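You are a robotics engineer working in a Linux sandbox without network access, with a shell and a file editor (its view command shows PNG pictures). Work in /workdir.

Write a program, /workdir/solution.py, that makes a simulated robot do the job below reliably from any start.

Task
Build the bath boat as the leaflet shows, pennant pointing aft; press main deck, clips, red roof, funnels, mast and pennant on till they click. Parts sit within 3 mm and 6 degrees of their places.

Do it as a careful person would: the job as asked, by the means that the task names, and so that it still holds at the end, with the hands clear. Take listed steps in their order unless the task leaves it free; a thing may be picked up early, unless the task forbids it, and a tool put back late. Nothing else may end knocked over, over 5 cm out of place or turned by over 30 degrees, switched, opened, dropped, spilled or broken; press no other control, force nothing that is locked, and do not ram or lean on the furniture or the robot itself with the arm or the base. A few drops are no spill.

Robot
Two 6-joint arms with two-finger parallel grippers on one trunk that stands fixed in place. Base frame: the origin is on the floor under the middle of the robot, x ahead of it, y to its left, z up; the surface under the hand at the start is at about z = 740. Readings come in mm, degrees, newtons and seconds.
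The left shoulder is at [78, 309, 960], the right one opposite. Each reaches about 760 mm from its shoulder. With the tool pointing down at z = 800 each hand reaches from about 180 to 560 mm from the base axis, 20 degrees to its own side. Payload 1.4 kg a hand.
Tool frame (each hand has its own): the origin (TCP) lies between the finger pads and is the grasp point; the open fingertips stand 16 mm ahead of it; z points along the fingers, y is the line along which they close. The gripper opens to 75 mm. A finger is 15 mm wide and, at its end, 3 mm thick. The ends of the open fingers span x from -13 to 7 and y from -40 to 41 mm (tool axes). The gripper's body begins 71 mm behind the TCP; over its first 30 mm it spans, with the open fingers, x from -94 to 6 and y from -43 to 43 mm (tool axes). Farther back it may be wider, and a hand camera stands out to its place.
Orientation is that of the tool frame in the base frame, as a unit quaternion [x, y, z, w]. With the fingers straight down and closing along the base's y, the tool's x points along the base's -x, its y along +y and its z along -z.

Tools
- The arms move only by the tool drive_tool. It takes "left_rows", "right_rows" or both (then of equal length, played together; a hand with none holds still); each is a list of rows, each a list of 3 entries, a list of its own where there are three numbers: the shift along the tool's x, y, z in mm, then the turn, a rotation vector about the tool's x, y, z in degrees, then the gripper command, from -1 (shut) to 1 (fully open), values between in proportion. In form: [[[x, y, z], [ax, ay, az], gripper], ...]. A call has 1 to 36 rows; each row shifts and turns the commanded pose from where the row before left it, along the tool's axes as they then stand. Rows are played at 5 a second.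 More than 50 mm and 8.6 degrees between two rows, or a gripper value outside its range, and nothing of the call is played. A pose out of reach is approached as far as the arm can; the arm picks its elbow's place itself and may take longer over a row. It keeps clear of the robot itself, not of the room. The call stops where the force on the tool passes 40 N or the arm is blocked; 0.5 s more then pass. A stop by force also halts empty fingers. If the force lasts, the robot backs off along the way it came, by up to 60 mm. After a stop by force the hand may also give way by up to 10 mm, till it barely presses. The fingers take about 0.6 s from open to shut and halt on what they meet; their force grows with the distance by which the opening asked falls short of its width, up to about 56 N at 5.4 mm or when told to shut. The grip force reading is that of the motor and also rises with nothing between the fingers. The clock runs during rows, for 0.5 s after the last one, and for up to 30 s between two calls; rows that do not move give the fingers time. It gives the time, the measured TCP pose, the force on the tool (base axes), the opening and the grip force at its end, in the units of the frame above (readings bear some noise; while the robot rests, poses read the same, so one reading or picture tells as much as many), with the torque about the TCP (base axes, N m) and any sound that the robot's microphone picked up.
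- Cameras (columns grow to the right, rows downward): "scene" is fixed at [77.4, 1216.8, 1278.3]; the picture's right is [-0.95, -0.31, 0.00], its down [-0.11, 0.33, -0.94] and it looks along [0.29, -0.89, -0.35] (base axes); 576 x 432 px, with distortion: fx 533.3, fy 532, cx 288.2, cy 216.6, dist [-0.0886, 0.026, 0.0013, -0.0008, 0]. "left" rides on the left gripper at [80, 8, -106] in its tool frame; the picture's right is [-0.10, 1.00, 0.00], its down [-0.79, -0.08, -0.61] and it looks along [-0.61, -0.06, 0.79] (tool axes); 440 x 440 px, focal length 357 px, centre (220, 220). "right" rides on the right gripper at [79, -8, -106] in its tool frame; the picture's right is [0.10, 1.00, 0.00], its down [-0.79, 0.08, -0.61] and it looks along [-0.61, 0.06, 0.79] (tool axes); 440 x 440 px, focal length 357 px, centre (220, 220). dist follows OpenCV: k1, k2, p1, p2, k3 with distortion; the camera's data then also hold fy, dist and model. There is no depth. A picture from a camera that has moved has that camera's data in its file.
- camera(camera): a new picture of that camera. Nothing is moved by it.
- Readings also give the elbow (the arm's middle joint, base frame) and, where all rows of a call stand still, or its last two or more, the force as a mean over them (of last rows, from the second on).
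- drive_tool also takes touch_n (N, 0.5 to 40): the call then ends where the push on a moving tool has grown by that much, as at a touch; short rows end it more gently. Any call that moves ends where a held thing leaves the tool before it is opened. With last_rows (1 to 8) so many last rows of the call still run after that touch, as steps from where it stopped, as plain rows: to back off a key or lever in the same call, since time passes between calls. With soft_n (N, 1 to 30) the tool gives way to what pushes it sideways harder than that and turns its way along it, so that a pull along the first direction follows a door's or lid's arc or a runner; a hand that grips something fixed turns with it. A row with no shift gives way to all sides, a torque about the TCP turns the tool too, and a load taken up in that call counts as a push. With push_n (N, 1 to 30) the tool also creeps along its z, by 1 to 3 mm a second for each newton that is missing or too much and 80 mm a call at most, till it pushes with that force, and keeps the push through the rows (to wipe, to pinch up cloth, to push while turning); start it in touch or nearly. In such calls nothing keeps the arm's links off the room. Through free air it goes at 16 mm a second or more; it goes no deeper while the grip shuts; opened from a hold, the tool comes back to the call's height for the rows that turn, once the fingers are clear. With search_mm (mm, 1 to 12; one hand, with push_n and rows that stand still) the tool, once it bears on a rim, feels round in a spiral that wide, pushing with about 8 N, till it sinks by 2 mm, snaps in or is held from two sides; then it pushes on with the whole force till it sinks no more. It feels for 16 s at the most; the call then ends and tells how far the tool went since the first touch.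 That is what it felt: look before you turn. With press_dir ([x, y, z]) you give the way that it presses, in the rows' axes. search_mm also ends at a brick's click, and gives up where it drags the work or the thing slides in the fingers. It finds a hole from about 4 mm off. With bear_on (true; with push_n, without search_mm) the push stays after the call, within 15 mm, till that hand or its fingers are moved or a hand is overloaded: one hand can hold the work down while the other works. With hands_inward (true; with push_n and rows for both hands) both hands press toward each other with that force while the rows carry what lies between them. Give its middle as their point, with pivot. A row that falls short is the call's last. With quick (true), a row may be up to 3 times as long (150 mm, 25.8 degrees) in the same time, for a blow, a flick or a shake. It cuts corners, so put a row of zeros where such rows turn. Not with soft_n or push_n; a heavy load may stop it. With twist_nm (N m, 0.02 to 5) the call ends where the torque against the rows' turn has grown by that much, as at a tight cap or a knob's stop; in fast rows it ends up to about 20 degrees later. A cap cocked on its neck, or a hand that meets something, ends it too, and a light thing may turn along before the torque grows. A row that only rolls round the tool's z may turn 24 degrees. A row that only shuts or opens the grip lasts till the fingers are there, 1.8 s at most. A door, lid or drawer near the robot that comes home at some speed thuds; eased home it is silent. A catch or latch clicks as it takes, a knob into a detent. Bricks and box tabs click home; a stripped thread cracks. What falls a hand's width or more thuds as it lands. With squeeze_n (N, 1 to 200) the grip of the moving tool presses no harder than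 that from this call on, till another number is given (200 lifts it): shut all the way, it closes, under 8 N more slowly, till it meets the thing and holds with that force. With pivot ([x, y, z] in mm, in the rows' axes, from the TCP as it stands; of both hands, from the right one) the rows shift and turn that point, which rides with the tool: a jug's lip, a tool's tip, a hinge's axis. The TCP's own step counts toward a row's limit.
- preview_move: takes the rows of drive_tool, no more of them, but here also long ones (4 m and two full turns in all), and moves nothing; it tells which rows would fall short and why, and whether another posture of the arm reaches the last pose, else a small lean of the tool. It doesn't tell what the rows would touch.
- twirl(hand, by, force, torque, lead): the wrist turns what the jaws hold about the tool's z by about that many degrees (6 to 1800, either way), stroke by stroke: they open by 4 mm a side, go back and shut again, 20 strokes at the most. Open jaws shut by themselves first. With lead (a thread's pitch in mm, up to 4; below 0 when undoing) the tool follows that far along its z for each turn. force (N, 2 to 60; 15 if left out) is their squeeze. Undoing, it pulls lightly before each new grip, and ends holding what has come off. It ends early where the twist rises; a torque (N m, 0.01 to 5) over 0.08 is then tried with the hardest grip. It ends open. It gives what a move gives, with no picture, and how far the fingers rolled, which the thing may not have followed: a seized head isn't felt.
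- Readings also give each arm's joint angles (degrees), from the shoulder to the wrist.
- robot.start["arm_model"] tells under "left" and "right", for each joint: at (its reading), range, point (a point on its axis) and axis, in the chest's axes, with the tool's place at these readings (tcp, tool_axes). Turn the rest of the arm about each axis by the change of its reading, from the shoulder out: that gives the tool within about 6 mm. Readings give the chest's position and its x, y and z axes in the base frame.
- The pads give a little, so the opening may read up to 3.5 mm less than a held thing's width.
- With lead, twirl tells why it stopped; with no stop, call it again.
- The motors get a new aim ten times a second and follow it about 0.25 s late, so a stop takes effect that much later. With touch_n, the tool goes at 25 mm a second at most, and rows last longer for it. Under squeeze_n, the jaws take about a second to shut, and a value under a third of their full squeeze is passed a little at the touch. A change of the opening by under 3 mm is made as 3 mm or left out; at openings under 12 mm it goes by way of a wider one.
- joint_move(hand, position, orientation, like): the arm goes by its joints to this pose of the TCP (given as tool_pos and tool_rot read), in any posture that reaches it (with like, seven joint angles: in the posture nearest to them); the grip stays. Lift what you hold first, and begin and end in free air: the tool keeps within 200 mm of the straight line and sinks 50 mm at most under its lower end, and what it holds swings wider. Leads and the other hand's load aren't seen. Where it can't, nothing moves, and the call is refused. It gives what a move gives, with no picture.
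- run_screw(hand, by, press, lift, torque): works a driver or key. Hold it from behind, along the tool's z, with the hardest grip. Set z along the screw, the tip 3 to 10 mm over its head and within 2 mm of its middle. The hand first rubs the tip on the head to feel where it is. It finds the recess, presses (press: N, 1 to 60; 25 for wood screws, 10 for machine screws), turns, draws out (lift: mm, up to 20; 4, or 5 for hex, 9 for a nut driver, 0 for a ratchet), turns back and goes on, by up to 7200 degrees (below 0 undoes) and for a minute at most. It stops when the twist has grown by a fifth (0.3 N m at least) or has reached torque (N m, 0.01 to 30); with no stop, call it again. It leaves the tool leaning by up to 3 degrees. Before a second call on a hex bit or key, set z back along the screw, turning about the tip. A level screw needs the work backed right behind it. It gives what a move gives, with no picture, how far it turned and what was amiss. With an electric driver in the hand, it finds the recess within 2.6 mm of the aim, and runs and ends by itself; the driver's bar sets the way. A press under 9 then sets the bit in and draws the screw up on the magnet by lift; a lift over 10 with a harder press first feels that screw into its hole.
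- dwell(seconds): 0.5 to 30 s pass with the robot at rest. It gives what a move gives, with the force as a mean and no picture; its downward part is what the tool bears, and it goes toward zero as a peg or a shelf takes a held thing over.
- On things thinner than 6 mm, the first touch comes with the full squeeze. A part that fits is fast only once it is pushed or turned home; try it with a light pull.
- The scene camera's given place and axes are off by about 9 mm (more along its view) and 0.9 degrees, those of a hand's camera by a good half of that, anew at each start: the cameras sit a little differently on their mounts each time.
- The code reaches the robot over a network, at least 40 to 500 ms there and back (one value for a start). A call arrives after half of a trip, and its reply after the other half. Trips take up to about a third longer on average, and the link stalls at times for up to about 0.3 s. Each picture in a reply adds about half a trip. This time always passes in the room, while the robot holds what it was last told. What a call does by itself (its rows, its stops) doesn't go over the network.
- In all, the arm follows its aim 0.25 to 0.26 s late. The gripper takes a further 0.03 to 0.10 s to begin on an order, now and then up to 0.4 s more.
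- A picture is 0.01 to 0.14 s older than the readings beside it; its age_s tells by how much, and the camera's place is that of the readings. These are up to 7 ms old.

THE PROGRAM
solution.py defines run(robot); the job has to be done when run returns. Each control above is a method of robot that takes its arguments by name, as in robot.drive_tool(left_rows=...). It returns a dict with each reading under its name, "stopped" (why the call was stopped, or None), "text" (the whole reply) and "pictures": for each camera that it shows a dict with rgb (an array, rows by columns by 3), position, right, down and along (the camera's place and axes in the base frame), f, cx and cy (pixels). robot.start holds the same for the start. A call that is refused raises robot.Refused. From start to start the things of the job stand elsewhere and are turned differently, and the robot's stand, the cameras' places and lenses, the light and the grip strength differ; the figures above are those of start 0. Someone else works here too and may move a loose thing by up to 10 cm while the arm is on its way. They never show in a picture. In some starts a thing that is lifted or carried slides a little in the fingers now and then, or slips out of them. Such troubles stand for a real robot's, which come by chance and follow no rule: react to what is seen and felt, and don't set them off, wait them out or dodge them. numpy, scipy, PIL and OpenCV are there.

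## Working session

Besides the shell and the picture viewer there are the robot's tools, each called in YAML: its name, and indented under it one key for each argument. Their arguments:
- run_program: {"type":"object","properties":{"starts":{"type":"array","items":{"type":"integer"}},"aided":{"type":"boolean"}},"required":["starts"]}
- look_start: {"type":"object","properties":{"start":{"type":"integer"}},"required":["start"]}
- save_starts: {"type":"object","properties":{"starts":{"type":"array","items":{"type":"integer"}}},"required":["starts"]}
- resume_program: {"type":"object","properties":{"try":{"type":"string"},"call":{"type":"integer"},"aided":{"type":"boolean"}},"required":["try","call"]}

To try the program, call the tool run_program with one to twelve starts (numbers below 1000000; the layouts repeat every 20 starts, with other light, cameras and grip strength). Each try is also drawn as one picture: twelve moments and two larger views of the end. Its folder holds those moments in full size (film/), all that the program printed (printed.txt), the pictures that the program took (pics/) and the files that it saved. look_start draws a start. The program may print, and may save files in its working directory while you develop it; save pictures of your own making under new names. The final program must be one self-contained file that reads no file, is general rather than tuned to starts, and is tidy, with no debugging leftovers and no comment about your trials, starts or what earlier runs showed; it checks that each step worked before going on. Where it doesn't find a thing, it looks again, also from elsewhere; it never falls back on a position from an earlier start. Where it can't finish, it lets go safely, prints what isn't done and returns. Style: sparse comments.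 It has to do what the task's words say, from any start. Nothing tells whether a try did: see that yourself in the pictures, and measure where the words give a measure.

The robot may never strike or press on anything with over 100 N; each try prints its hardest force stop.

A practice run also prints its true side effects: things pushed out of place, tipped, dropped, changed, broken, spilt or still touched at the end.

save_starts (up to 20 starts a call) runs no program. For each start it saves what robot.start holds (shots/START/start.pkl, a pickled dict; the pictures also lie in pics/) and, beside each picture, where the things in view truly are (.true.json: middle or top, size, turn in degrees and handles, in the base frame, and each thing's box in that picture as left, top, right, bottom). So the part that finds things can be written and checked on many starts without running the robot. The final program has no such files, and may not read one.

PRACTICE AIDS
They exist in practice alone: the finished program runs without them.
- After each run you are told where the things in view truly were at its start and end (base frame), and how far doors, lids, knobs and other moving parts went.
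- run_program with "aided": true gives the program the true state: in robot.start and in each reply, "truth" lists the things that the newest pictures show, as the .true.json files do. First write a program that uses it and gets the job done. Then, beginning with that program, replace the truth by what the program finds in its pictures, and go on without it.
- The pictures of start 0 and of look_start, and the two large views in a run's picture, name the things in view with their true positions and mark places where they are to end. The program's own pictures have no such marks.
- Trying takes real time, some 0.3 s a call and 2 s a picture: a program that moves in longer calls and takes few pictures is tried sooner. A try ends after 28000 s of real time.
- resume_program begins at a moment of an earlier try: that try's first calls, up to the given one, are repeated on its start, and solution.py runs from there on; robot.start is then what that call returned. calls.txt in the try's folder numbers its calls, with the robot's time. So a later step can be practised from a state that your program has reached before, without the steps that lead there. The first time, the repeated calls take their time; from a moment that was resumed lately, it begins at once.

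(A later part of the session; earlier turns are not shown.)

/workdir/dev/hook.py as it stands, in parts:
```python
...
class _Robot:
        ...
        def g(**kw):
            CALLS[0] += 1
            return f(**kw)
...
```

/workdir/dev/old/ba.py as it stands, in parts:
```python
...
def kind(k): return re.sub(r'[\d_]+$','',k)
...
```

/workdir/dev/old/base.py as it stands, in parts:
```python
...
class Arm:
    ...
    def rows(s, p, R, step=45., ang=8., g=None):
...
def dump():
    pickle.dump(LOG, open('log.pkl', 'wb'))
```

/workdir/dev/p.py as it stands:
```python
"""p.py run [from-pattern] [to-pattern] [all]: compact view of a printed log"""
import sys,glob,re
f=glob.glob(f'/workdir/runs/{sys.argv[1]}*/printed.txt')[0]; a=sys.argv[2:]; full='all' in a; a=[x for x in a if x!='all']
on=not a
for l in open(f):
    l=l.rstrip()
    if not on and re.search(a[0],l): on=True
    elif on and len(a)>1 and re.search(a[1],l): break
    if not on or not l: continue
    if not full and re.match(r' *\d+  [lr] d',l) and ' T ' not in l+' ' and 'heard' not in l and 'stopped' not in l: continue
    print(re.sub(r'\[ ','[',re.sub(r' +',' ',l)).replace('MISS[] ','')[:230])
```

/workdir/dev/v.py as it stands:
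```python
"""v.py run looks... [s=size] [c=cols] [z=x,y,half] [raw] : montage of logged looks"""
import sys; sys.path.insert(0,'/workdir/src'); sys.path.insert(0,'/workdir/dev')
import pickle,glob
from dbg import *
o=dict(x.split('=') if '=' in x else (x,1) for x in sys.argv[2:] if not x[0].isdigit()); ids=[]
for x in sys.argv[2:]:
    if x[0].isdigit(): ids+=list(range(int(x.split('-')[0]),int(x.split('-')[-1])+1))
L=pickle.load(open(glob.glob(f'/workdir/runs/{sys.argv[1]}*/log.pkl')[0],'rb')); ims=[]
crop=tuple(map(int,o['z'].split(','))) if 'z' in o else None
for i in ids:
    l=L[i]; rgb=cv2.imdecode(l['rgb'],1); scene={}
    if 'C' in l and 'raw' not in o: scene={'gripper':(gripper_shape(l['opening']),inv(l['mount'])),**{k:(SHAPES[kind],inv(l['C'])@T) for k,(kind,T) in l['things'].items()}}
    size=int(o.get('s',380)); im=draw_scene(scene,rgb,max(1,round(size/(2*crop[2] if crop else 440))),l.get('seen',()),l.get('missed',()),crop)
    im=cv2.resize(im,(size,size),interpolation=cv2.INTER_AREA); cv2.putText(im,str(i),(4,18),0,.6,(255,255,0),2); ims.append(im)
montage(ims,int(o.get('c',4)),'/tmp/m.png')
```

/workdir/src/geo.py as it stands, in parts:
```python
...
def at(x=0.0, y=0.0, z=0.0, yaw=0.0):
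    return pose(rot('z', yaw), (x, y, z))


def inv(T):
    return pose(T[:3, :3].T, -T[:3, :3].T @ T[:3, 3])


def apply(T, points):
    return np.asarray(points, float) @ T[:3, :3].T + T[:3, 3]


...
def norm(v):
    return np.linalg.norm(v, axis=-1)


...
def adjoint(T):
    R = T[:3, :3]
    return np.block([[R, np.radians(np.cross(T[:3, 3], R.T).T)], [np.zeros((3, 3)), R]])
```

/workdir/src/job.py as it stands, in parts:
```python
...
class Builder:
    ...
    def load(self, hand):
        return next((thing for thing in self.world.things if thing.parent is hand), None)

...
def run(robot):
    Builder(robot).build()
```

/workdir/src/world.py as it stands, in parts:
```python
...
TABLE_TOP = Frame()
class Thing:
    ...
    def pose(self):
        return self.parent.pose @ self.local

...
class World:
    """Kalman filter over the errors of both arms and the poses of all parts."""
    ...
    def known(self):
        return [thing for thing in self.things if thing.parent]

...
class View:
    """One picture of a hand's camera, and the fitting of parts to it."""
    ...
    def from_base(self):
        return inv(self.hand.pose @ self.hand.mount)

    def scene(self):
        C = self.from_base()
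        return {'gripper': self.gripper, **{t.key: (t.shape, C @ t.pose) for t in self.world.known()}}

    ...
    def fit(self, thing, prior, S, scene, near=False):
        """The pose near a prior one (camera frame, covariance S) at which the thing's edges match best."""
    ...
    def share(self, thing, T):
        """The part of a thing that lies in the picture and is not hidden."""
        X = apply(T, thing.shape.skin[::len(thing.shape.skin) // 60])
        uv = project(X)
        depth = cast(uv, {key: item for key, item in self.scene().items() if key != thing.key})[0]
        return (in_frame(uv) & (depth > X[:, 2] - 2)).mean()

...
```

```bash
cd /workdir; python3 dev/p.py 013 | cut -c1-200 | head -150
```

```text
===== cabin call 255 t 268.6
 grasp cabin 7 left yaw -90 pitch 0 spin 0 at [0. 0. 13.] gap 2.5 thing [499.9 452.4 744.5] -89.8
 259 LOOK#0 l cabin:96 0.1s
 262 LOOK#1 l cabin:86 0.1s
 265 LOOK#2 l cabin:95 slip[0. -0.1 0.2 0.3 0.1 -0.2] 0.1s
 267 LOOK#3 l cabin:81 hull:79 slip[-0.1 -0. 0.1 0. -0. 0. ] rel [-1.5 1.4 28.8 -0. 0.4 0.2] 0.2s
 269 LOOK#4 l cabin:81 hull:81 slip[-0. -0. 0. 0. 0. 0.] rel [-0.4 1. 21.4 0.1 0.1 0.1] 0.2s
 273 l d[0.4 0.7 -3.8] e[0.4 0.7 4.4] F[0 -2 7] o47.6 T rel [-0.4 0.3 14.4 0.1 0. 0. ]
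 275 LOOK#5 l cabin:78 hull:70 slip[0. 0. -0.1 0. -0.1 0. ] rel [-1.7 -0.3 16.5 -0.1 0.1 0. ] 0.2s
 281 l d[0.2 -0. -4.6] e[0.2 -0. 4.2] F[2 0 10] o47.6 T rel [-0.1 0. 14.2 0.1 -0.1 -0. ]
 283 LOOK#6 l cabin:79 hull:85 slip[0. -0. 0. 0. -0. -0.] rel [-1. 0.1 16.3 0. 0. 0. ] 0.2s
 286 l d[-0.5 0.3 -3.8] e[-0.5 0.3 4.3] F[2 -2 7] o47.6 T rel [-0.6 -0.2 14.3 0.1 -0. 0.1]
 288 LOOK#7 l cabin:82 hull:87 slip[-0. -0. 0. 0. -0. 0.] rel [-0.6 -0.1 19.4 0.1 -0. 0.1] 0.2s
 293 l d[-0.4 0.3 -4.4] e[-0.4 0.3 3.7] F[0 0 10] o47.6 T rel [0. 0.2 13.8 0.1 -0. 0.2]
 294 l d[-1.2 3.4 -8.1] e[-1.6 3.7 8.7] F[1 0 18] o48.1 T rel [-3.8 -0.9 5.7 0.1 0.8 0.1]
 295 LOOK#8 l hull:91 slip[0. 0. -0. 0. 0. 0.] rel [-3.6 -0.1 6.9 0.2 0.7 0.2] 0.2s
 296 l d[-0.2 0.2 -0.2] e[-1.1 3.8 7.1] F[3 -2 16] o47.6 T rel [-3.7 -0.3 6.7 0.3 0.7 0.2]
 297 LOOK#9 l hull:92 slip[0. 0. -0. 0. 0. 0.] rel [-3.9 -0.2 6.8 0.3 0.7 0.3] 0.2s
 298 l d[-0.1 -1.9 -7.5] e F[-2 2 1] o62.6 T
 301 LOOK#10 l hull:81 cabin:51 0.2s
 PLACED cabin [0.3 0.5 2.7 -0.1 -0.1 0.5] hull [326.9 15.8 740.6] -89.7
===== sun deck call 301 t 314.9
 grasp sun deck 8 right yaw 0 pitch 35 spin 0 at [20. 0. 15.] gap 2.8 thing [646.8 -168.5 744.5] -89.9
 304 LOOK#11 r sun:83 wheel:62 funne:63 funne:81 0.2s
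 307 LOOK#12 r funne:58 sun:65 wheel:50 0.2s
 310 LOOK#13 r sun:71 funne:64 funne:58 wheel:57 slip[0.3 0.1 0.5 0.6 0.2 0.3] 0.2s
 312 LOOK#14 r sun:57 hull:86 deck:66 funne:85 crown:83 funne:92 slip[-0. 0. 0. 0. 0.3 -0. ] rel [1.1 -2.8 24.2 -0.4 -0.1 0.4] 0.2s
 314 LOOK#15 r sun:61 hull:87 deck:69 funne:84 crown:85 funne:92 clip:45 slip[0. 0. -0. -0.1 0.1 -0. ] rel [0.4 -1.2 13.1 -0.5 -0. 0.1] 0.2s
 317 r d[-0.2 -0.6 -5.5] e[-0.2 -0.6 2.2] F[0 1 3] o26.1 T rel [0.8 -0.3 4.3 -0.1 0.3 -0. ]
 318 r d[0.8 1.1 -5.2] e[0.6 0.4 2.1] F[0 1 3] o26.1 T rel [-0.3 0.7 -0.8 0. 0.3 -0. ]
 319 LOOK#16 r sun:63 hull:87 deck:60 funne:83 crown:85 funne:97 clip:57 slip[0. -0. 0. 0.1 0.1 0. ] rel [0.1 0.2 -1.5 -0.2 0.2 -0.2] 0.2s
 320 r d[0.4 -0.2 0.5] e[0.7 -0.1 -0.5] F[1 2 -1] o26.1 T rel [0.3 0.7 -0.9 -0.1 0.2 -0.2]
 321 LOOK#17 r sun:65 hull:83 deck:61 funne:82 crown:84 funne:99 clip:66 slip[0. -0. 0. 0. 0. 0.] rel [0.4 0.2 -1.3 -0.2 0.2 -0.2] 0.2s
 322 r d[-0.9 -0.1 0.4] e F[0 -1 0] o40.9 T
 325 LOOK#18 r hull:90 deck:68 sun:71 funne:85 funne:89 crown:86 clip:57 green:92 0.2s
 PLACED sun deck [0.2 -0.3 -1.6 0.2 -0.1 -0.1] hull [328.7 17.1 740.8] -89.3
===== life ring call 325 t 342.4
 grasp life ring 9 right yaw 94 pitch 5 spin 0 at [0. 0. 2.8] gap 2.0 thing [573.6 -338.6 744.7] -85.8
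 327 LOOK#19 r MISS['wheelhouse 10', 'pennant 18', 'roof 11', 'mast 15', 'crown 19', 'orange sailor 12', 'funnel 16', 'life ring 9', 'crown 20'] 0.3s
===== wheelhouse call 327 t 348.1
 grasp wheelhouse 10 right yaw 0 pitch 30 spin 0 at [0. 0. 12.] gap 3.0 thing [648.2 -263.1 744.4] -90.0
 329 LOOK#20 r roof:66 wheel:58 life:74 orang:65 mast:53 funne:75 funne:54 penna:74 crown:91 blue:84 crown:91 0.2s
 332 LOOK#21 r roof:73 MISS['mast 15'] 0.2s
 336 LOOK#22 r wheel:70 roof:83 slip[-0.4 -0. -0.1 0.2 -0.1 -0.1] 0.1s
 338 LOOK#23 r wheel:78 hull:88 deck:66 sun:63 funne:83 crown:85 funne:94 slip[-0.4 0.1 0. 0. -0.6 -0. ] rel [0. 2.6 25. 0.6 -0.3 0.5] 0.2s
 340 LOOK#24 r wheel:77 hull:89 deck:64 sun:60 funne:84 funne:89 crown:86 clip:54 slip[0. 0. 0.2 -0.1 0.2 -0.1] rel [2.5 -0.3 16.8 0. -0.1 -0.1] 0.2s
 346 r d[-0.6 0.2 -7.3] e[-0.6 0.2 0.5] F[1 0 1] o34.8 T rel [-1. -1. 4.5 -0.1 -0.1 -0.2]
 347 r d[1.5 0.3 -4.5] e[0.9 0.6 3. ] F[0 0 5] o34.8 T rel [-1.4 0.7 0.1 0.3 0.1 -0.3]
 348 LOOK#25 r wheel:74 hull:88 deck:64 funne:80 crown:84 funne:98 clip:58 slip[0.1 0. 0.1 -0. 0.2 -0. ] rel [-1.1 1.4 0.2 0.1 0.1 -0.3] 0.2s
 349 r d[-0.5 0.2 0.8] e[1.1 0.6 1.5] F[0 1 1] o34.8 T rel [-1.3 0.9 0.9 0.1 -0. -0.3]
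 350 LOOK#26 r wheel:77 hull:86 deck:65 funne:80 crown:83 funne:96 clip:62 slip[-0. 0. 0.1 -0.1 0.1 -0. ] rel [-0.8 1. 0.4 -0. -0. -0.3] 0.2s
 351 r d[-0.3 -0.2 -0.5] e F[-1 -2 0] o49.6 T
 354 LOOK#27 r hull:91 deck:62 sun:47 wheel:83 funne:85 funne:93 crown:86 green:96 0.2s
 PLACED wheelhouse [-0.4 0.3 0.7 0.4 -0.1 -0.1] hull [328.9 17.7 740.9] -89.4
===== roof call 354 t 375.6
 grasp roof 11 right yaw 1 pitch 30 spin 0 at [0. 0. 3.5] gap 1.0 thing [649.5 -338.1 744.4] -89.4
 356 LOOK#28 r roof:95 0.1s
 359 LOOK#29 r life:79 roof:76 0.1s
 363 LOOK#30 r roof:82 life:73 slip[-0.3 0. 0. 0. 0.4 0. ] 0.1s
 365 LOOK#31 r roof:78 hull:89 deck:64 sun:52 cabin:57 wheel:82 funne:86 funne:91 crown:87 slip[-0.2 0. 0.1 -0. -0.1 0.1] rel [-2. -0.1 25.4 -0.3 0.1 0.3] 0.2s
 367 LOOK#32 r roof:72 hull:90 deck:65 sun:53 wheel:75 funne:85 funne:91 crown:84 slip[-0. 0. 0.1 0.1 0.1 0. ] rel [-0.2 -0.8 15.9 -0.2 0.2 -0.1] 0.2s
 373 r d[-0.3 0.1 -6.7] e[-0.3 0.1 0.9] F[0 2 3] o41.5 T rel [-0.3 0.2 2.9 -0.1 0.3 -0.3]
 374 r d[0.9 -0.6 -1.1] e[0.6 -0.5 4.7] F[0 2 9] o41.5 T rel [0.3 1.2 1.8 0.1 0.4 -0.1]
 375 LOOK#33 r roof:84 hull:90 deck:64 sun:48 wheel:69 funne:82 funne:96 crown:86 clip:43 slip[-0.1 -0. 0.2 0. 0. -0. ] rel [-0.4 1.1 2.4 0.2 0.4 0. ] 0.2s
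 376 r d[2.2 0.6 -0.9] e[2.5 0.7 7.6] F[-3 -4 12] o41.5 T rel [-0.8 3.5 1.6 0.9 0.1 -0.2]
 377 r d[-0.1 -0.1 -0.9] e[2.4 0.6 9.7] F[-5 -2 18] o41.5 T rel [-0.6 3.4 0.7 0.9 -0.2 -0.2]
 378 r d[-0.2 -0. -1.4] e[2.3 0.6 11.3] F[-6 -5 22] o41.5 T rel [-0.6 3.2 -0.7 0.9 -0.3 -0.2] {'heard': 'snap'}
 379 r d[0.4 -0.1 2.6] e[2.6 0.5 2.4] F[-2 -2 2] o41.5 T rel [-0.5 3.5 1.8 0.6 -0. -0.3]
 380 LOOK#34 r roof:76 hull:89 deck:67 funne:86 funne:96 crown:85 clip:51 slip[0.2 -0. 0.2 -0. 0.4 0.1] rel [-0.7 2.8 1.3 0.2 -0. -0.3] 0.2s
 381 r d[-0.6 -1.3 -1.3] e F[-1 -1 0] o56.5 T
 384 LOOK#35 r hull:91 deck:61 sun:43 roof:43 funne:90 funne:84 green:69 crown:86 0.2s
 PLACED roof [-0.6 -0.4 -0. 0.1 0.1 -0.2] hull [329.5 17.7 740.9] -89.5
===== orange sailor call 384 t 408.6
 grasp orange sailor 12 right yaw -29 pitch 0 spin 0 at [0. 0. 9.] gap 4.5 thing [426.2 -244.1 744.3] -89.5
 386 LOOK#36 r green:65 blue:51 orang:68 funne:74 crown:87 crown:80 penna:78 0.2s
 389 LOOK#37 r blue:46 orang:62 green:77 crown:80 0.2s
 392 LOOK#38 r orang:62 funne:90 blue:64 green:58 crown:82 penna:84 crown:81 funne:56 slip[0. 0.1 0.1 0.3 -0.1 -0. ] 0.2s
 394 LOOK#39 r orang:59 hull:86 deck:49 slip[-0.1 0.1 0.1 -0.1 0. -0. ] rel [-2.7 -0.3 26.3 -0.1 0.3 0.8] 0.2s
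 396 LOOK#40 r orang:54 hull:72 deck:48 slip[-0. -0. 0.1 0.1 0.1 0. ] rel [1.8 -1.6 8. 0. -0.2 0.1] 0.2s
 401 r d[-0.1 0.3 -6.6] e[-0.1 0.3 0.6] F[-2 -1 2] o20.3 T rel [-0.5 -0.3 -0.9 -0.1 -0.1 -0.1]
 402 r d[-0.3 0.1 -0.3] e[-0.4 0.4 1.8] F[2 0 5] o20.3 T rel [-0.6 -0.6 -1.2 -0. 0. -0. ]
 403 LOOK#41 r orang:46 hull:68 deck:42 slip[0. -0. 0. -0. 0. -0.] rel [-0.7 0.3 -0.1 0.1 0.1 0.1] 0.2s
 404 r d[0.8 -1.2 0.2] e[1.2 -0.6 0.6] F[-3 -1 1] o20.3 T rel [0.6 1. 0.1 -0.2 -0.1 0. ]
 405 LOOK#42 r orang:49 hull:66 deck:49 slip[0.1 -0. -0.1 -0. 0.1 -0. ] rel [-0.2 0.6 -0.1 -0.2 0. 0.2] 0.2s
 406 r d[-1.1 -0.3 -1.3] e F[1 0 0] o36.5 T
 409 LOOK#43 r hull:84 deck:45 orang:71 green:60 crown:88 0.2s
 PLACED orange sailor [-0.4 0. 0.1 0. -0.2 0. ] hull [330.7 17.2 741. ] -90.0
===== green sailor call 409 t 433.7
 grasp green sailor 13 right yaw 60 pitch 10 spin 0 at [0. 0. 9.] gap 2.7 thing [426.1 -158.5 744.7] -89.5
 411 LOOK#44 r hull:61 deck:73 crown:66 green:63 funne:83 crown:66 0.2s
 414 LOOK#45 r hull:54 crown:76 MISS['green sailor 13', 'crown 20'] 0.1s
 417 LOOK#46 r hull:58 deck:70 crown:72 funne:90 crown:44 MISS['green sailor 13'] slip[0. -0. 0. 0. 0. 0.] 0.2s
 419 LOOK#47 r hull:71 clip:60 MISS['green sailor 13', 'wheel 4'] slip[0. -0. 0. 0. 0. 0.] rel [-2.7 -1.1 27. 0.1 0.3 -0. ] 0.2s
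 421 LOOK#48 r hull:83 clip:59 MISS['green sailor 13', 'wheel 4'] slip[0. -0. 0. 0. 0. 0.] rel [1. -1.6 4.8 -0.1 -0.4 -0.2] 0.2s
 427 r d[-0.1 -1.1 -6.3] e[-0.1 -1.1 1.8] F[0 0 1] o20.3 T rel [1.2 0.2 0.3 -0. -0.3 -0.2]
 428 r d[-0.2 -0.2 -1.3] e[-0.3 -1.3 2.1] F[0 2 4] o20.9 T rel [1.4 0. -0.9 -0.1 -0.4 -0.2]
 429 LOOK#49 r hull:79 clip:62 MISS['green sailor 13'] slip[0. -0. 0. 0. 0. 0.] rel [1.7 -0.1 -1.1 -0.2 -0.4 -0.3] 0.2s
 430 r d[0.3 0.8 1.4] e[-0. -0.7 0.8] F[-3 -4 1] o20.3 T rel [0.9 0.3 0.3 -0.1 -0.3 -0.3]
 431 LOOK#50 r hull:78 clip:64 MISS['green sailor 13'] slip[0. -0. 0. 0. 0. 0.] rel [1.5 0.1 -0.4 -0.2 -0.4 -0.3] 0.2s
 432 r d[-0.1 0. -0. ] e F[-2 0 0] o36.5 T
 435 LOOK#51 r hull:79 roof:47 green:53 clip:63 clip:59 MISS['wheel 4'] 0.2s
 PLACED green sailor [1. 0.1 -3. -0. 0.4 -0. ] hull [330.6 17.1 741. ] -89.4
===== blue sailor call 435 t 462.8
 grasp blue sailor 14 right yaw 64 pitch 5 spin 0 at [0. 0. 9.] gap 3.5 thing [427.6 -329.6 744.9] -86.3
 437 LOOK#52 r blue:59 penna:60 crown:86 life:83 0.1s
 440 LOOK#53 r penna:53 MISS['blue sailor 14'] 0.1s
 444 LOOK#54 r penna:75 crown:97 MISS['blue sailor 14'] slip[-0. -0. -0. 0. 0. 0.] 0.1s
 446 LOOK#55 r hull:64 green:49 MISS['blue sailor 14'] slip[-0. -0. -0. 0. 0. 0.] rel [-0.9 -4.1 29.2 -0.3 0.3 0.4] 0.2s
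 448 LOOK#56 r hull:71 MISS['green sailor 13', 'blue sailor 14'] slip[-0. -0. -0. 0. 0. 0.] rel [1. 2. 5.6 0.1 -0.2 -0.2] 0.2s
 454 r d[-0.4 -0.3 -5. ] e[-0.4 -0.3 3.5] F[-1 -3 3] o20.3 T rel [0.3 0. 2. 0.1 -0.2 -0.1]
 455 r d[0.3 -0.2 -0.5] e[-0.1 -0.5 4.5] F[-2 -3 5] o20.3 T rel [0.6 0.3 1.5 0. -0.4 -0.2]
 456 LOOK#57 r hull:52 MISS['green sailor 13', 'blue sailor 14'] slip[-0. -0. -0. 0. 0. 0.] rel [1.1 1.5 1.7 0.1 -0.4 -0.3] 0.2s
 457 r d[-0.7 0.5 0.3] e[0.1 -0.3 2.6] F[-2 -4 2] o20.3 T rel [0.5 0.9 2.1 0.2 -0.3 -0.1]
 458 LOOK#58 r hull:56 wheel:48 MISS['green sailor 13', 'blue sailor 14'] slip[-0. -0. -0. 0. 0. 0.] rel [0.4 0.6 2.4 0.2 -0.3 -0.1] 0.2s
 459 r d[-0.9 1.1 -1.5] e F[0 -1 1] o36.5 T
 462 LOOK#59 r hull:72 roof:45 blue:42 clip:44 clip:57 MISS['wheel 4'] 0.2s
 PLACED blue sailor [1. 0.8 -1.9 -0.4 0.3 -0. ] hull [331. 18.5 741.1] -89.0
===== mast call 462 t 492.7
 grasp mast 15 right yaw 10 pitch 20 spin 0 at [0. 0. 32.] gap 7.9 thing [575.7 -273.3 744.5] -79.8
 464 LOOK#60 r funne:70 life:78 funne:67 MISS['mast 15'] 0.1s
===== port funnel call 464 t 497.4
 grasp funnel 16 right yaw 79 pitch 30 spin 0 at [0. 0. 24.] gap 5.7 thing [575.6 -208.3 744.5] -86.3
 466 LOOK#61 r funne:59 hull:42 crown:67 funne:74 crown:86 0.2s
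 469 LOOK#62 r funne:51 funne:74 hull:55 crown:61 crown:64 MISS['mast 15'] 0.2s
 474 LOOK#63 r hull:55 crown:70 funne:61 crown:80 wheel:53 MISS['funnel 16'] slip[0. 0. 0. 0. 0. 0.] 0.2s
 476 LOOK#64 r funne:43 hull:93 orang:57 slip[-0.2 0.2 0. -0.1 -0.3 0.1] rel [-1.4 1.9 28.9 -0.3 0.3 0.8] 0.2s
 478 LOOK#65 r hull:79 orang:55 blue:57 MISS['funnel 16'] slip[0. 0. 0. 0. 0. 0.] rel [1.4 0.1 16.6 -0. -0.1 -0.5] 0.2s
 484 r d[0. 0.3 -7.6] e[0. 0.3 0.6] F[0 -1 1] o18.6 T rel [-1.6 0.6 5.6 0.1 0.2 -0.4]
 485 r d[-0. 0.6 -5.5] e[0. 0.9 3.1] F[-1 -1 5] o18.6 T rel [-2.2 0.7 0.2 0.1 0.3 -0.6]
 486 LOOK#66 r hull:71 orang:52 MISS['funnel 16'] slip[0. 0. 0. 0. 0. 0.] rel [-2.1 1. 0.4 0.1 0.3 -0.6] 0.2s
 487 r d[-0.4 0.1 -1.2] e[-0.2 1. 5.2] F[-4 -5 16] o18.6 T rel [-2.2 0.5 -0.8 0. 0.4 -0.5]
 488 r d[0.1 -0.3 -1.4] e[-0.1 0.7 6.7] F[-4 -4 21] o18.6 T rel [-2. 0.5 -2.2 -0.2 0.5 -0.5] {'heard': 'snap'}
 489 r d[0.1 0.4 2.1] e[-0. 1.1 0.3] F[2 1 0] o18.6 T rel [-2.4 0.8 -0.1 0.1 0.4 -0.5]
 490 LOOK#67 r hull:71 orang:50 blue:44 MISS['funnel 16'] slip[0. 0. 0. 0. 0. 0.] rel [-2. 0.6 -0.7 0.1 0.3 -0.6] 0.2s
 491 r d[-0.3 -0.6 -0.8] e F[0 -1 0] o33.6 T
 494 LOOK#68 r hull:82 funne:59 orang:64 0.2s
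 PLACED port funnel [-0.2 0.2 -0.1 0.2 -0. 0. ] hull [331.5 17.1 741.1] -89.5
===== starboard funnel call 494 t 528.8
 grasp funnel 17 right yaw 46 pitch 25 spin 0 at [0. 0. 24.] gap 5.7 thing [575.5 -147.7 744.2] -89.5
 496 LOOK#69 r funne:64 0.1s
 499 LOOK#70 r funne:57 crown:55 0.1s
 503 LOOK#71 r funne:47 crown:60 slip[-0.4 0.1 -0.2 0.4 0.2 -0.2] 0.1s
 505 LOOK#72 r hull:63 deck:54 wheel:49 orang:62 funne:68 blue:46 clip:42 MISS['funnel 17'] slip[0. 0. 0. 0. 0. 0.] rel [2.6 -2.1 34.4 -0.3 0.3 0.1] 0.2s
 507 LOOK#73 r hull:65 deck:53 orang:58 wheel:53 funne:73 blue:45 MISS['clip 6', 'funnel 17'] slip[0. 0. 0. 0. 0. 0.] rel [-1.3 1.5 12.7 0.1 -0. -0.3] 0.2s
 511 r d[-0. -1.3 -3.3] e[-0. -1.3 5. ] F[-2 -3 12] o19.1 T rel [1.7 -0.2 10. -0. -0.2 -0.4]
 513 LOOK#74 r hull:66 deck:55 wheel:50 orang:51 funne:70 blue:44 clip:42 MISS['funnel 17'] slip[0. 0. 0. 0. 0. 0.] rel [1.4 -0.4 13.3 -0. -0.1 0.2] 0.2s
 518 r d[1.3 1. -7.3] e[1.3 1. 1.1] F[-1 -1 1] o19.1 T rel [-1.6 1.1 6.1 0.1 0.1 0.3]
 519 r d[0.3 0.3 -6.6] e[1.6 1.3 2.5] F[0 -1 9] o19.1 T rel [-2. 1.6 -0.5 0.3 0.2 0.2]
 520 LOOK#75 r hull:64 deck:53 orang:45 funne:67 wheel:51 blue:45 MISS['clip 6', 'funnel 17'] slip[0. 0. 0. 0. 0. 0.] rel [-1.3 1.9 -0.1 0.3 0.2 0.1] 0.2s
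 521 r d[-0.6 0.5 -0.8] e[1.3 1.4 5.1] F[-4 -5 19] o19.1 T rel [-1.7 1.3 -0.9 0.2 0.1 0.1]
```

```bash
cd /workdir; python3 - <<'E'
import json,glob
for s in (0,1,2,3,5,8,13):
    f=sorted(glob.glob(f'shots/{s}/**/*scene*.true.json',recursive=True))[0]
    L=json.load(open(f))['things']
    print(s,[(t['name'][:9],t.get('yaw')) for t in L])
E
python3 dev/p.py 012 | grep -E "=====|LOOK" | cut -c1-110 | sed -n '1,200p' | awk 'NR%1==0' | grep -A4 -E "===== (wheel|port clip|starboard clip|cabin)"
```

```text
0 [('boat hull', -91.0), ('ballast w', -90.0), ('clockwork', -90.0), ('paddle wh', -90.0), ('saloon ca', -90.0), ('sun deck', -90.0), ('wheelhous', -90.0), ('life ring', -90.0), ('funnel cr', -90.0), ('funnel cr', -90.0), ('blue sail', -90.0), ('green sai', -90.0), ('orange sa', -90.0), ('boat deck', -90.0), ('axle clip', -90.0), ('axle clip', -90.0)]
1 [('boat hull', -88.0), ('ballast w', -90.0), ('clockwork', -90.0), ('paddle wh', -90.0), ('saloon ca', -90.0), ('sun deck', -90.0), ('wheelhous', -90.0), ('life ring', -90.0), ('funnel cr', -90.0), ('funnel cr', -90.0), ('blue sail', -90.0), ('green sai', -90.0), ('orange sa', -90.0), ('boat deck', -90.0), ('axle clip', -90.0), ('axle clip', -90.0)]
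2 [('boat hull', -96.0), ('ballast w', -90.0), ('clockwork', -90.0), ('paddle wh', -90.0), ('saloon ca', -90.0), ('sun deck', -90.0), ('wheelhous', -90.0), ('life ring', -90.0), ('funnel cr', -90.0), ('funnel cr', -90.0), ('green sai', -90.0), ('orange sa', -90.0), ('boat deck', -90.0), ('axle clip', -90.0), ('axle clip', -90.0), ('wheelhous', -90.0)]
3 [('boat hull', -90.0), ('ballast w', -90.0), ('clockwork', -90.0), ('paddle wh', -90.0), ('saloon ca', -90.0), ('sun deck', -90.0), ('wheelhous', -90.0), ('life ring', -90.0), ('funnel cr', -90.0), ('funnel cr', -90.0), ('blue sail', -90.0), ('green sai', -90.0), ('orange sa', -90.0), ('boat deck', -90.0), ('axle clip', -90.0), ('axle clip', -90.0)]
5 [('boat hull', -92.0), ('ballast w', -90.0), ('clockwork', -90.0), ('paddle wh', -90.0), ('saloon ca', -90.0), ('sun deck', -90.0), ('wheelhous', -90.0), ('life ring', -90.0), ('funnel cr', -90.0), ('funnel cr', -90.0), ('blue sail', -90.0), ('green sai', -90.0), ('orange sa', -90.0), ('boat deck', -90.0), ('axle clip', -90.0), ('axle clip', -90.0)]
8 [('boat hull', -85.0), ('ballast w', -90.0), ('clockwork', -90.0), ('paddle wh', -90.0), ('saloon ca', -90.0), ('sun deck', -90.0), ('wheelhous', -90.0), ('life ring', -90.0), ('funnel cr', -90.0), ('funnel cr', -90.0), ('blue sail', -90.0), ('green sai', -90.0), ('orange sa', -90.0), ('boat deck', -90.0), ('axle clip', -90.0), ('axle clip', -90.0)]
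13 [('boat hull', -90.0), ('ballast w', -89.0), ('clockwork', -89.0), ('paddle wh', -89.0), ('saloon ca', -89.0), ('sun deck', -89.0), ('wheelhous', -89.0), ('life ring', -89.0), ('funnel cr', -89.0), ('funnel cr', -89.0), ('blue sail', -88.0), ('green sai', -89.0), ('orange sa', -88.0), ('boat deck', -89.0), ('axle clip', -89.0), ('axle clip', -89.0)]
===== wheel call 160 t 173.1
 162 LOOK#49 l wheel:51 cabin:54 clip:50 clip:65 0.1s
 165 LOOK#50 l wheel:51 clip:54 clip:59 0.1s
 171 LOOK#51 l wheel:73 clip:52 clip:61 slip[0.1 -0.1 0.3 0.1 -0.4 -0.1] 0.1s
 173 LOOK#52 l wheel:67 hull:59 deck:51 slip[0. 0. 0.1 -0. 0.2 0. ] rel [1.6 0.4 34.8 -0.2 0. -0.1] 0.2s
--
===== port clip call 187 t 198.9
 189 LOOK#57 r hull:53 deck:56 0.2s
 194 LOOK#58 l cabin:85 clip:74 clip:78 0.1s
 197 LOOK#59 l cabin:91 clip:75 clip:67 0.2s
 201 LOOK#60 l clip:85 cabin:89 clip:75 slip[-0.2 0. -0.1 0.2 -1.2 -0.1] 0.1s
--
===== starboard clip call 222 t 236.7
 224 LOOK#66 l cabin:59 clip:79 0.1s
 227 LOOK#67 l clip:71 0.1s
 235 LOOK#68 l clip:81 slip[-0. -0.1 -0.1 0.1 -0.7 -0. ] 0.1s
 237 LOOK#69 l hull:61 deck:57 wheel:56 clip:75 MISS['clip 6'] slip[-0. 0. 0. 0. 0. -0.] rel [1.6 -0.9 28.1 -0
--
===== cabin call 255 t 268.6
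 258 LOOK#74 l cabin:97 0.1s
 261 LOOK#75 l cabin:88 0.1s
 266 LOOK#76 l cabin:96 slip[-0.2 -0.1 -0.3 0.1 0. -0.3] 0.1s
 268 LOOK#77 l cabin:85 slip[0. -0.1 -0.1 0.1 0.1 0.1] rel [-1.7 1.9 34.9 -0.1 0.1 0. ] 0.2s
```

```bash
cd /workdir; python3 dev/v.py 012 49 51 58 59 60 66 68 10 11 s=420 c=3
```

```text
(no output)
```

View /tmp/m.png

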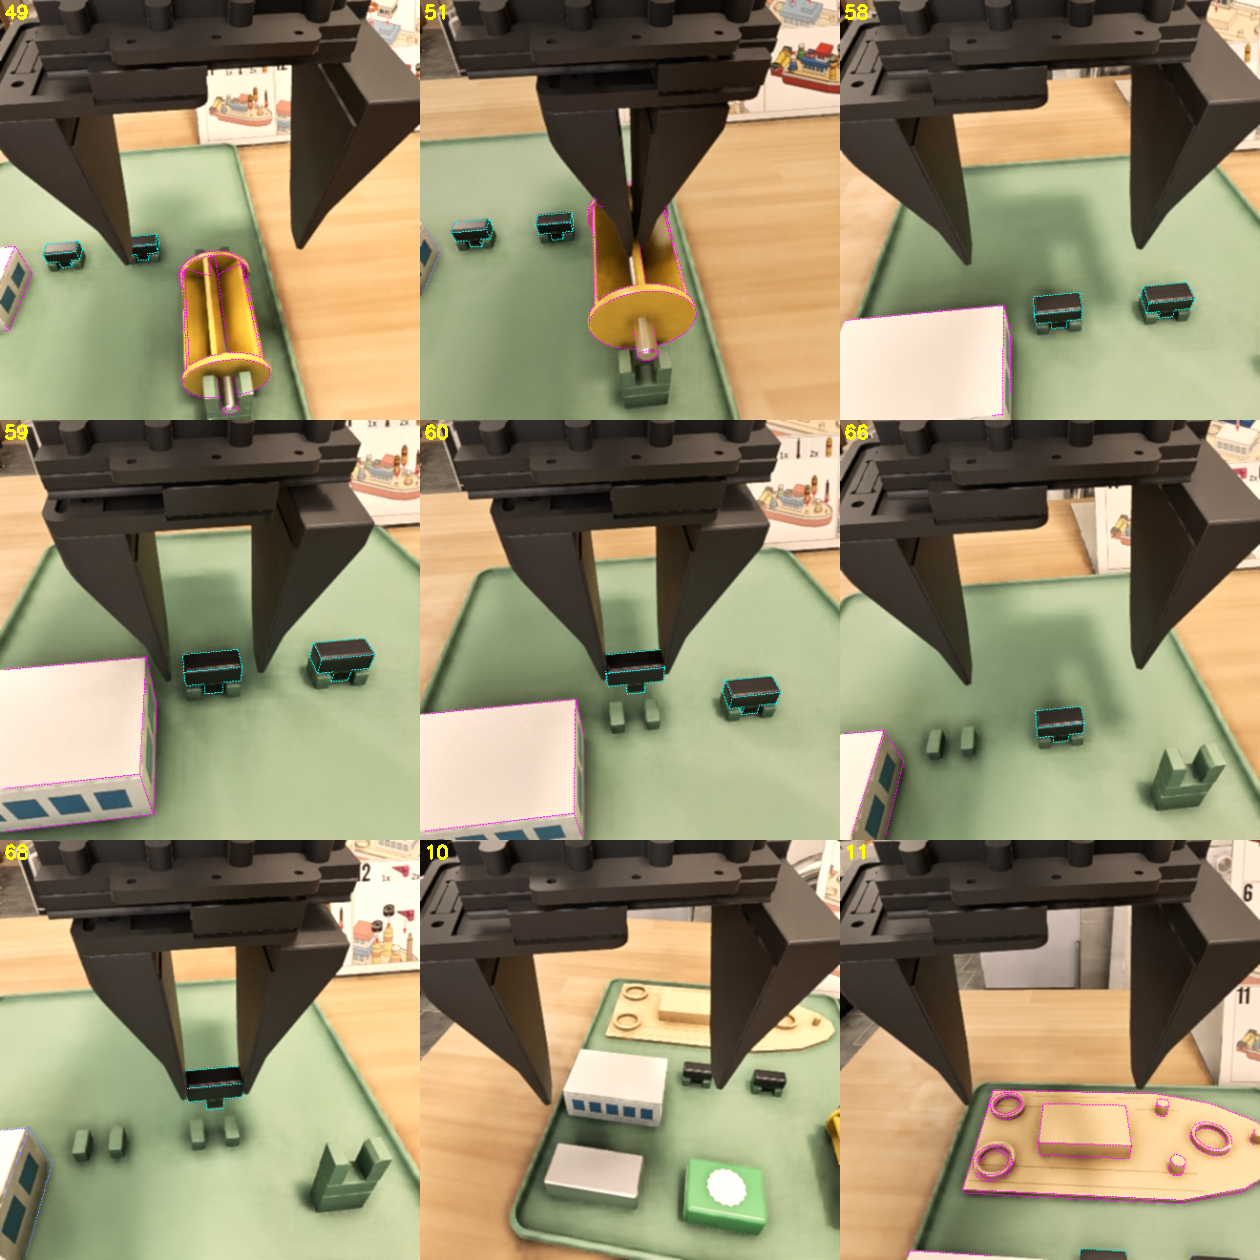

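```bash
cd /workdir; cat dev/dbg.py; cat > dev/t7.py <<'E'
"""t7.py run... : scores at right, wrong and absent poses, and recovery from offsets, per kind"""
import sys; sys.path.insert(0,'/workdir/src'); sys.path.insert(0,'/workdir/dev')
import pickle,glob,collections
from dbg import *
np.set_printoptions(precision=2,suppress=True,linewidth=200)
opt=dict(a.split('=') for a in sys.argv[1:] if '=' in a); runs=[a for a in sys.argv[1:] if '=' not in a]
rng=np.random.default_rng(1); R=collections.defaultdict(list); rows=[]
def cov(T,C,s):
    B=adjoint(inv(T)@C@pose(p=(inv(C)@T)[:3,3])); return B*np.square(s)@B.T
for r in runs:
    for i,l in enumerate(pickle.load(open(glob.glob(f'/workdir/runs/{r}*/log.pkl')[0],'rb'))):
        if 'C' not in l or i%int(opt.get('every',2)): continue
        if r=='013' and i in (19,): continue
        W=World(); h=W.hands[l['side']]; h.read=h.pose=l['C']@inv(l['mount']); h.mount=l['mount']; h.opening=l['opening']; h.warmth=np.full(30000,l['warmth'])
        for t in W.things:
            if t.key in l['things']: t.parent,t.local=TABLE_TOP,l['things'][t.key][1]
        v=View(W,h,cv2.imdecode(l['rgb'],1)); scene=v.scene(); C=v.from_base()
        for t in W.known():
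            T=scene[t.key][1]; X=apply(T,t.shape.centre)
            if X[2]<20 or X[2]>260+t.shape.radius or (r=='013' and t.kind=='mast'): continue
            if v.share(t,T)<(0.1 if t.shape.radius>100 else 0.45): continue
            f=v.fit(t,T,cov(T,C,[.7]*3+[.5]*3),scene)
            if f.points<20: continue
            a=rng.uniform(0,6.3); d=np.array([np.cos(a),np.sin(a),0]); out=[f.score,getattr(f,'cover',0)]
            for dist in (5,45):
                T2=C@pose(p=d*dist)@inv(C)@f.T; g=v.fit(t,T2,cov(T2,C,[.7]*3+[.5]*3),scene); out+=[g.score,getattr(g,'cover',0)] if g.points>=20 else [np.nan]*2
            T2=C@pose(p=d*4)@inv(C)@f.T@at(yaw=rng.uniform(-4,4)*min(1,40/t.shape.radius)); g=v.fit(t,T2,cov(T2,C,[4,4,.7,.5,.5,4]),scene)
            out.append(norm(apply(g.T,t.shape.centre)-apply(f.T,t.shape.centre)))
            key=t.kind.split()[-1] if 'sailor' in t.kind else t.kind
            key+='*' if t.key in l['held'] else ''
            R[key].append(out); rows.append((r,i,t.key,*out))
for k in sorted(R):
    A=np.array(R[k]); p=lambda c,q:np.nanpercentile(A[:,c],q)
    print('%-12s n%3d right %s cov %s | wrong %s | absent %s cov %s | recov<1.2 %.2f'%(k,len(A),p(0,[5,25,50]),p(1,[5,25]),p(2,[50,95]),p(4,[50,95]),p(5,[50,95]),(A[:,6]<1.2).mean()))
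A=np.vstack(list(R.values())); print('ALL right',np.nanpercentile(A[:,0],[5,25,50]),'wrong',np.nanpercentile(A[:,2],[50,95]),'absent',np.nanpercentile(A[:,4],[50,95,99]),'recov',(A[:,6]<1.2).mean(), 'AUC',np.nanmean(A[:,0]>A[:,2]+0.1))
pickle.dump(rows,open('/tmp/t7.pkl','wb'))
E
export OMP_NUM_THREADS=1 OPENBLAS_NUM_THREADS=1; time python3 dev/t7.py 012 013
```

```text
from world import *
def campose(pic):
    R = np.c_[pic['right'], pic['down'], pic['along']]
    return pose(Rotation.from_matrix(R).as_matrix(), pic['position'])
def draw_scene(scene, rgb, sc=2, seen=(), missed=(), crop=None):
    im = cv2.resize(rgb, None, fx=sc, fy=sc, interpolation=cv2.INTER_CUBIC)
    for k, (sh, T) in scene.items():
        if k == 'gripper' and sc < 2: continue
        s = visible_edges(k, scene, np.zeros(3), 1.5/sc, 1.0)
        q = np.clip(np.round((project(apply(T, s['P']))+.5)*sc-.5).astype(int), 0, 440*sc-1)
        dark = COLOURS[sh.colours[0]] in ('finger','red','pink','black','brown','blue','orange')
        im[q[:,1], q[:,0]] = (255,0,0) if k in missed and not dark else (255,255,0) if k in missed else ((0,255,255) if dark else (255,0,255)) if k in seen else (128,128,255)
    im = im[::-1, ::-1]
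    if crop: x,y,h = crop; x=int(np.clip(x,h,440-h)); y=int(np.clip(y,h,440-h)); im = im[(y-h)*sc:(y+h)*sc, (x-h)*sc:(x+h)*sc]
    return np.ascontiguousarray(im)
def draw(v, rgb, sc=2, crop=None):
    return draw_scene(v.scene(), rgb, sc, [t.key for t in v.seen], [t.key for t in v.missed], crop)
def montage(ims, cols, out, size=None):
    if size: ims = [cv2.resize(np.ascontiguousarray(i), (size,size), interpolation=cv2.INTER_AREA if i.shape[0]>size else cv2.INTER_LINEAR) for i in ims]
    h = max(i.shape[0] for i in ims); w = max(i.shape[1] for i in ims)
    W = np.zeros((h*((len(ims)+cols-1)//cols), w*min(cols,len(ims)), 3), np.uint8)
    for k, i in enumerate(ims): W[k//cols*h:k//cols*h+i.shape[0], k%cols*w:k%cols*w+i.shape[1]] = i
    cv2.imwrite(out, W[..., ::-1])
ballast      n  3 right [0.56 0.57 0.57] cov [0. 0.] | wrong [0.14 0.15] | absent [0.02 0.1 ] cov [0. 0.] | recov<1.2 1.00
ballast*     n  5 right [0.57 0.58 0.58] cov [0. 0.] | wrong [0.15 0.39] | absent [0.04 0.15] cov [0. 0.] | recov<1.2 1.00
cabin        n  5 right [0.62 0.85 0.9 ] cov [0. 0.] | wrong [0.51 0.59] | absent [0.05 0.06] cov [0. 0.] | recov<1.2 1.00
cabin*       n  7 right [0.37 0.81 0.82] cov [0. 0.] | wrong [0.11 0.38] | absent [0.02 0.07] cov [0. 0.] | recov<1.2 0.86
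clip         n 11 right [0.48 0.58 0.62] cov [0. 0.] | wrong [0.26 0.39] | absent [0.03 0.08] cov [0. 0.] | recov<1.2 0.73
clip*        n  6 right [0.3  0.34 0.43] cov [0. 0.] | wrong [0.08 0.43] | absent [0.02 0.05] cov [0. 0.] | recov<1.2 0.67
crown        n  9 right [0.5  0.57 0.66] cov [0. 0.] | wrong [0.22 0.47] | absent [0.05 0.12] cov [0. 0.] | recov<1.2 0.89
deck         n 34 right [0.17 0.39 0.53] cov [0. 0.] | wrong [0.3  0.47] | absent [0.1  0.17] cov [0. 0.] | recov<1.2 0.65
deck*        n  2 right [0.45 0.48 0.51] cov [0. 0.] | wrong [0.38 0.46] | absent [0.2  0.22] cov [0. 0.] | recov<1.2 1.00
funnel       n 11 right [0.55 0.59 0.7 ] cov [0. 0.] | wrong [0.24 0.47] | absent [0.04 0.09] cov [0. 0.] | recov<1.2 1.00
funnel*      n  5 right [0.28 0.34 0.37] cov [0. 0.] | wrong [0.15 0.18] | absent [0.04 0.06] cov [0. 0.] | recov<1.2 1.00
hull         n 24 right [0.37 0.53 0.59] cov [0. 0.] | wrong [0.35 0.49] | absent [0.06 0.1 ] cov [0. 0.] | recov<1.2 0.83
life ring    n  2 right [0.75 0.76 0.77] cov [0. 0.] | wrong [0.23 0.25] | absent [0.04 0.04] cov [0. 0.] | recov<1.2 1.00
mast         n  1 right [0.6 0.6 0.6] cov [0. 0.] | wrong [0.12 0.12] | absent [0.04 0.04] cov [0. 0.] | recov<1.2 1.00
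motor        n  8 right [0.44 0.48 0.55] cov [0. 0.] | wrong [0.18 0.26] | absent [0.03 0.07] cov [0. 0.] | recov<1.2 1.00
motor*       n  2 right [0.43 0.45 0.48] cov [0. 0.] | wrong [0.14 0.15] | absent [0.07 0.08] cov [0. 0.] | recov<1.2 1.00
pennant      n  3 right [0.75 0.75 0.76] cov [0. 0.] | wrong [0.15 0.15] | absent [0.03 0.04] cov [0. 0.] | recov<1.2 1.00
roof         n  5 right [0.47 0.69 0.78] cov [0. 0.] | wrong [0.46 0.7 ] | absent [0.07 0.15] cov [0. 0.] | recov<1.2 0.80
roof*        n  3 right [0.74 0.77 0.8 ] cov [0. 0.] | wrong [0.4  0.45] | absent [0.09 0.19] cov [0. 0.] | recov<1.2 1.00
sailor       n 19 right [0.36 0.55 0.59] cov [0. 0.] | wrong [0.15 0.33] | absent [0.04 0.1 ] cov [0. 0.] | recov<1.2 0.89
sailor*      n  9 right [0.24 0.25 0.34] cov [0. 0.] | wrong [0.08 0.18] | absent [0.04 0.08] cov [0. 0.] | recov<1.2 1.00
sun deck     n  4 right [0.12 0.51 0.69] cov [0. 0.] | wrong [0.41 0.45] | absent [0.08 0.09] cov [0. 0.] | recov<1.2 0.75
sun deck*    n  1 right [0.5 0.5 0.5] cov [0. 0.] | wrong [0.31 0.31] | absent [0.11 0.11] cov [0. 0.] | recov<1.2 1.00
wheel        n  8 right [0.33 0.39 0.52] cov [0. 0.] | wrong [0.26 0.56] | absent [0.05 0.12] cov [0. 0.] | recov<1.2 0.50
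wheel*       n  2 right [0.68 0.68 0.69] cov [0. 0.] | wrong [0.24 0.27] | absent [0.05 0.07] cov [0. 0.] | recov<1.2 1.00
wheelhouse   n  4 right [0.52 0.57 0.64] cov [0. 0.] | wrong [0.27 0.4 ] | absent [0.08 0.09] cov [0. 0.] | recov<1.2 1.00
wheelhouse*  n  3 right [0.72 0.76 0.8 ] cov [0. 0.] | wrong [0.45 0.55] | absent [0.06 0.11] cov [0. 0.] | recov<1.2 1.00
ALL right [0.28 0.49 0.6 ] wrong [0.25 0.5 ] absent [0.05 0.15 0.21] recov 0.8418367346938775 AUC 0.9081632653061225
real	0m22.823s
user	0m22.644s
sys	0m0.143s
```

```bash
cd /workdir; python3 - <<'E'
import pickle
R=pickle.load(open('/tmp/t7.pkl','rb'))
print([(r[0],r[1],r[2],round(r[3],2),round(r[-1],1)) for r in R if r[-1]>1.2 or r[3]<0.3])
E
python3 dev/v.py 013 4 10 40 48 56 66 s=620 c=2
```

```text
[('012', 34, 'hull 0', np.float64(0.38), np.float64(2.8)), ('012', 36, 'hull 0', np.float64(0.37), np.float64(4.0)), ('012', 38, 'hull 0', np.float64(0.36), np.float64(3.2)), ('012', 44, 'hull 0', np.float64(0.42), np.float64(1.6)), ('012', 48, 'deck 3', np.float64(0.52), np.float64(1.6)), ('012', 50, 'clip 5', np.float64(0.55), np.float64(9.5)), ('012', 50, 'clip 6', np.float64(0.61), np.float64(1.6)), ('012', 54, 'deck 3', np.float64(0.51), np.float64(1.8)), ('012', 62, 'deck 3', np.float64(0.43), np.float64(2.9)), ('012', 70, 'wheel 4', np.float64(0.51), np.float64(7.3)), ('012', 70, 'clip 6', np.float64(0.3), np.float64(3.9)), ('012', 72, 'wheel 4', np.float64(0.4), np.float64(1.3)), ('012', 72, 'clip 6', np.float64(0.32), np.float64(3.7)), ('012', 78, 'deck 3', np.float64(0.03), np.float64(9.5)), ('012', 80, 'deck 3', np.float64(0.03), np.float64(8.6)), ('012', 82, 'sun deck 8', np.float64(0.02), np.float64(4.3)), ('013', 4, 'deck 3', np.float64(0.39), np.float64(3.9)), ('013', 6, 'deck 3', np.float64(0.4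), np.float64(1.9)), ('013', 8, 'deck 3', np.float64(0.29), np.float64(5.0)), ('013', 8, 'cabin 7', np.float64(0.18), np.float64(3.2)), ('013', 46, 'crown 20', np.float64(0.45), np.float64(1.2)), ('013', 48, 'wheel 4', np.float64(0.36), np.float64(1.8)), ('013', 48, 'green sailor 13', np.float64(0.25), np.float64(0.5)), ('013', 50, 'wheel 4', np.float64(0.31), np.float64(3.6)), ('013', 50, 'green sailor 13', np.float64(0.23), np.float64(0.3)), ('013', 56, 'deck 3', np.float64(0.28), np.float64(7.3)), ('013', 56, 'blue sailor 14', np.float64(0.25), np.float64(0.0)), ('013', 58, 'deck 3', np.float64(0.24), np.float64(10.7)), ('013', 58, 'blue sailor 14', np.float64(0.28), np.float64(0.2)), ('013', 66, 'deck 3', np.float64(0.31), np.float64(1.9)), ('013', 68, 'roof 11', np.float64(0.41), np.float64(2.2)), ('013', 74, 'deck 3', np.float64(0.6), np.float64(8.0)), ('013', 74, 'blue sailor 14', np.float64(0.56), np.float64(1.5)), ('013', 76, 'clip 6', np.float64(0.47), np.float64(1.7)), ('013', 76, 'orange sailor 12', np.float64(0.45), np.float64(1.7)), ('013', 76, 'funnel 17', np.float64(0.27), np.float64(0.2))]
```

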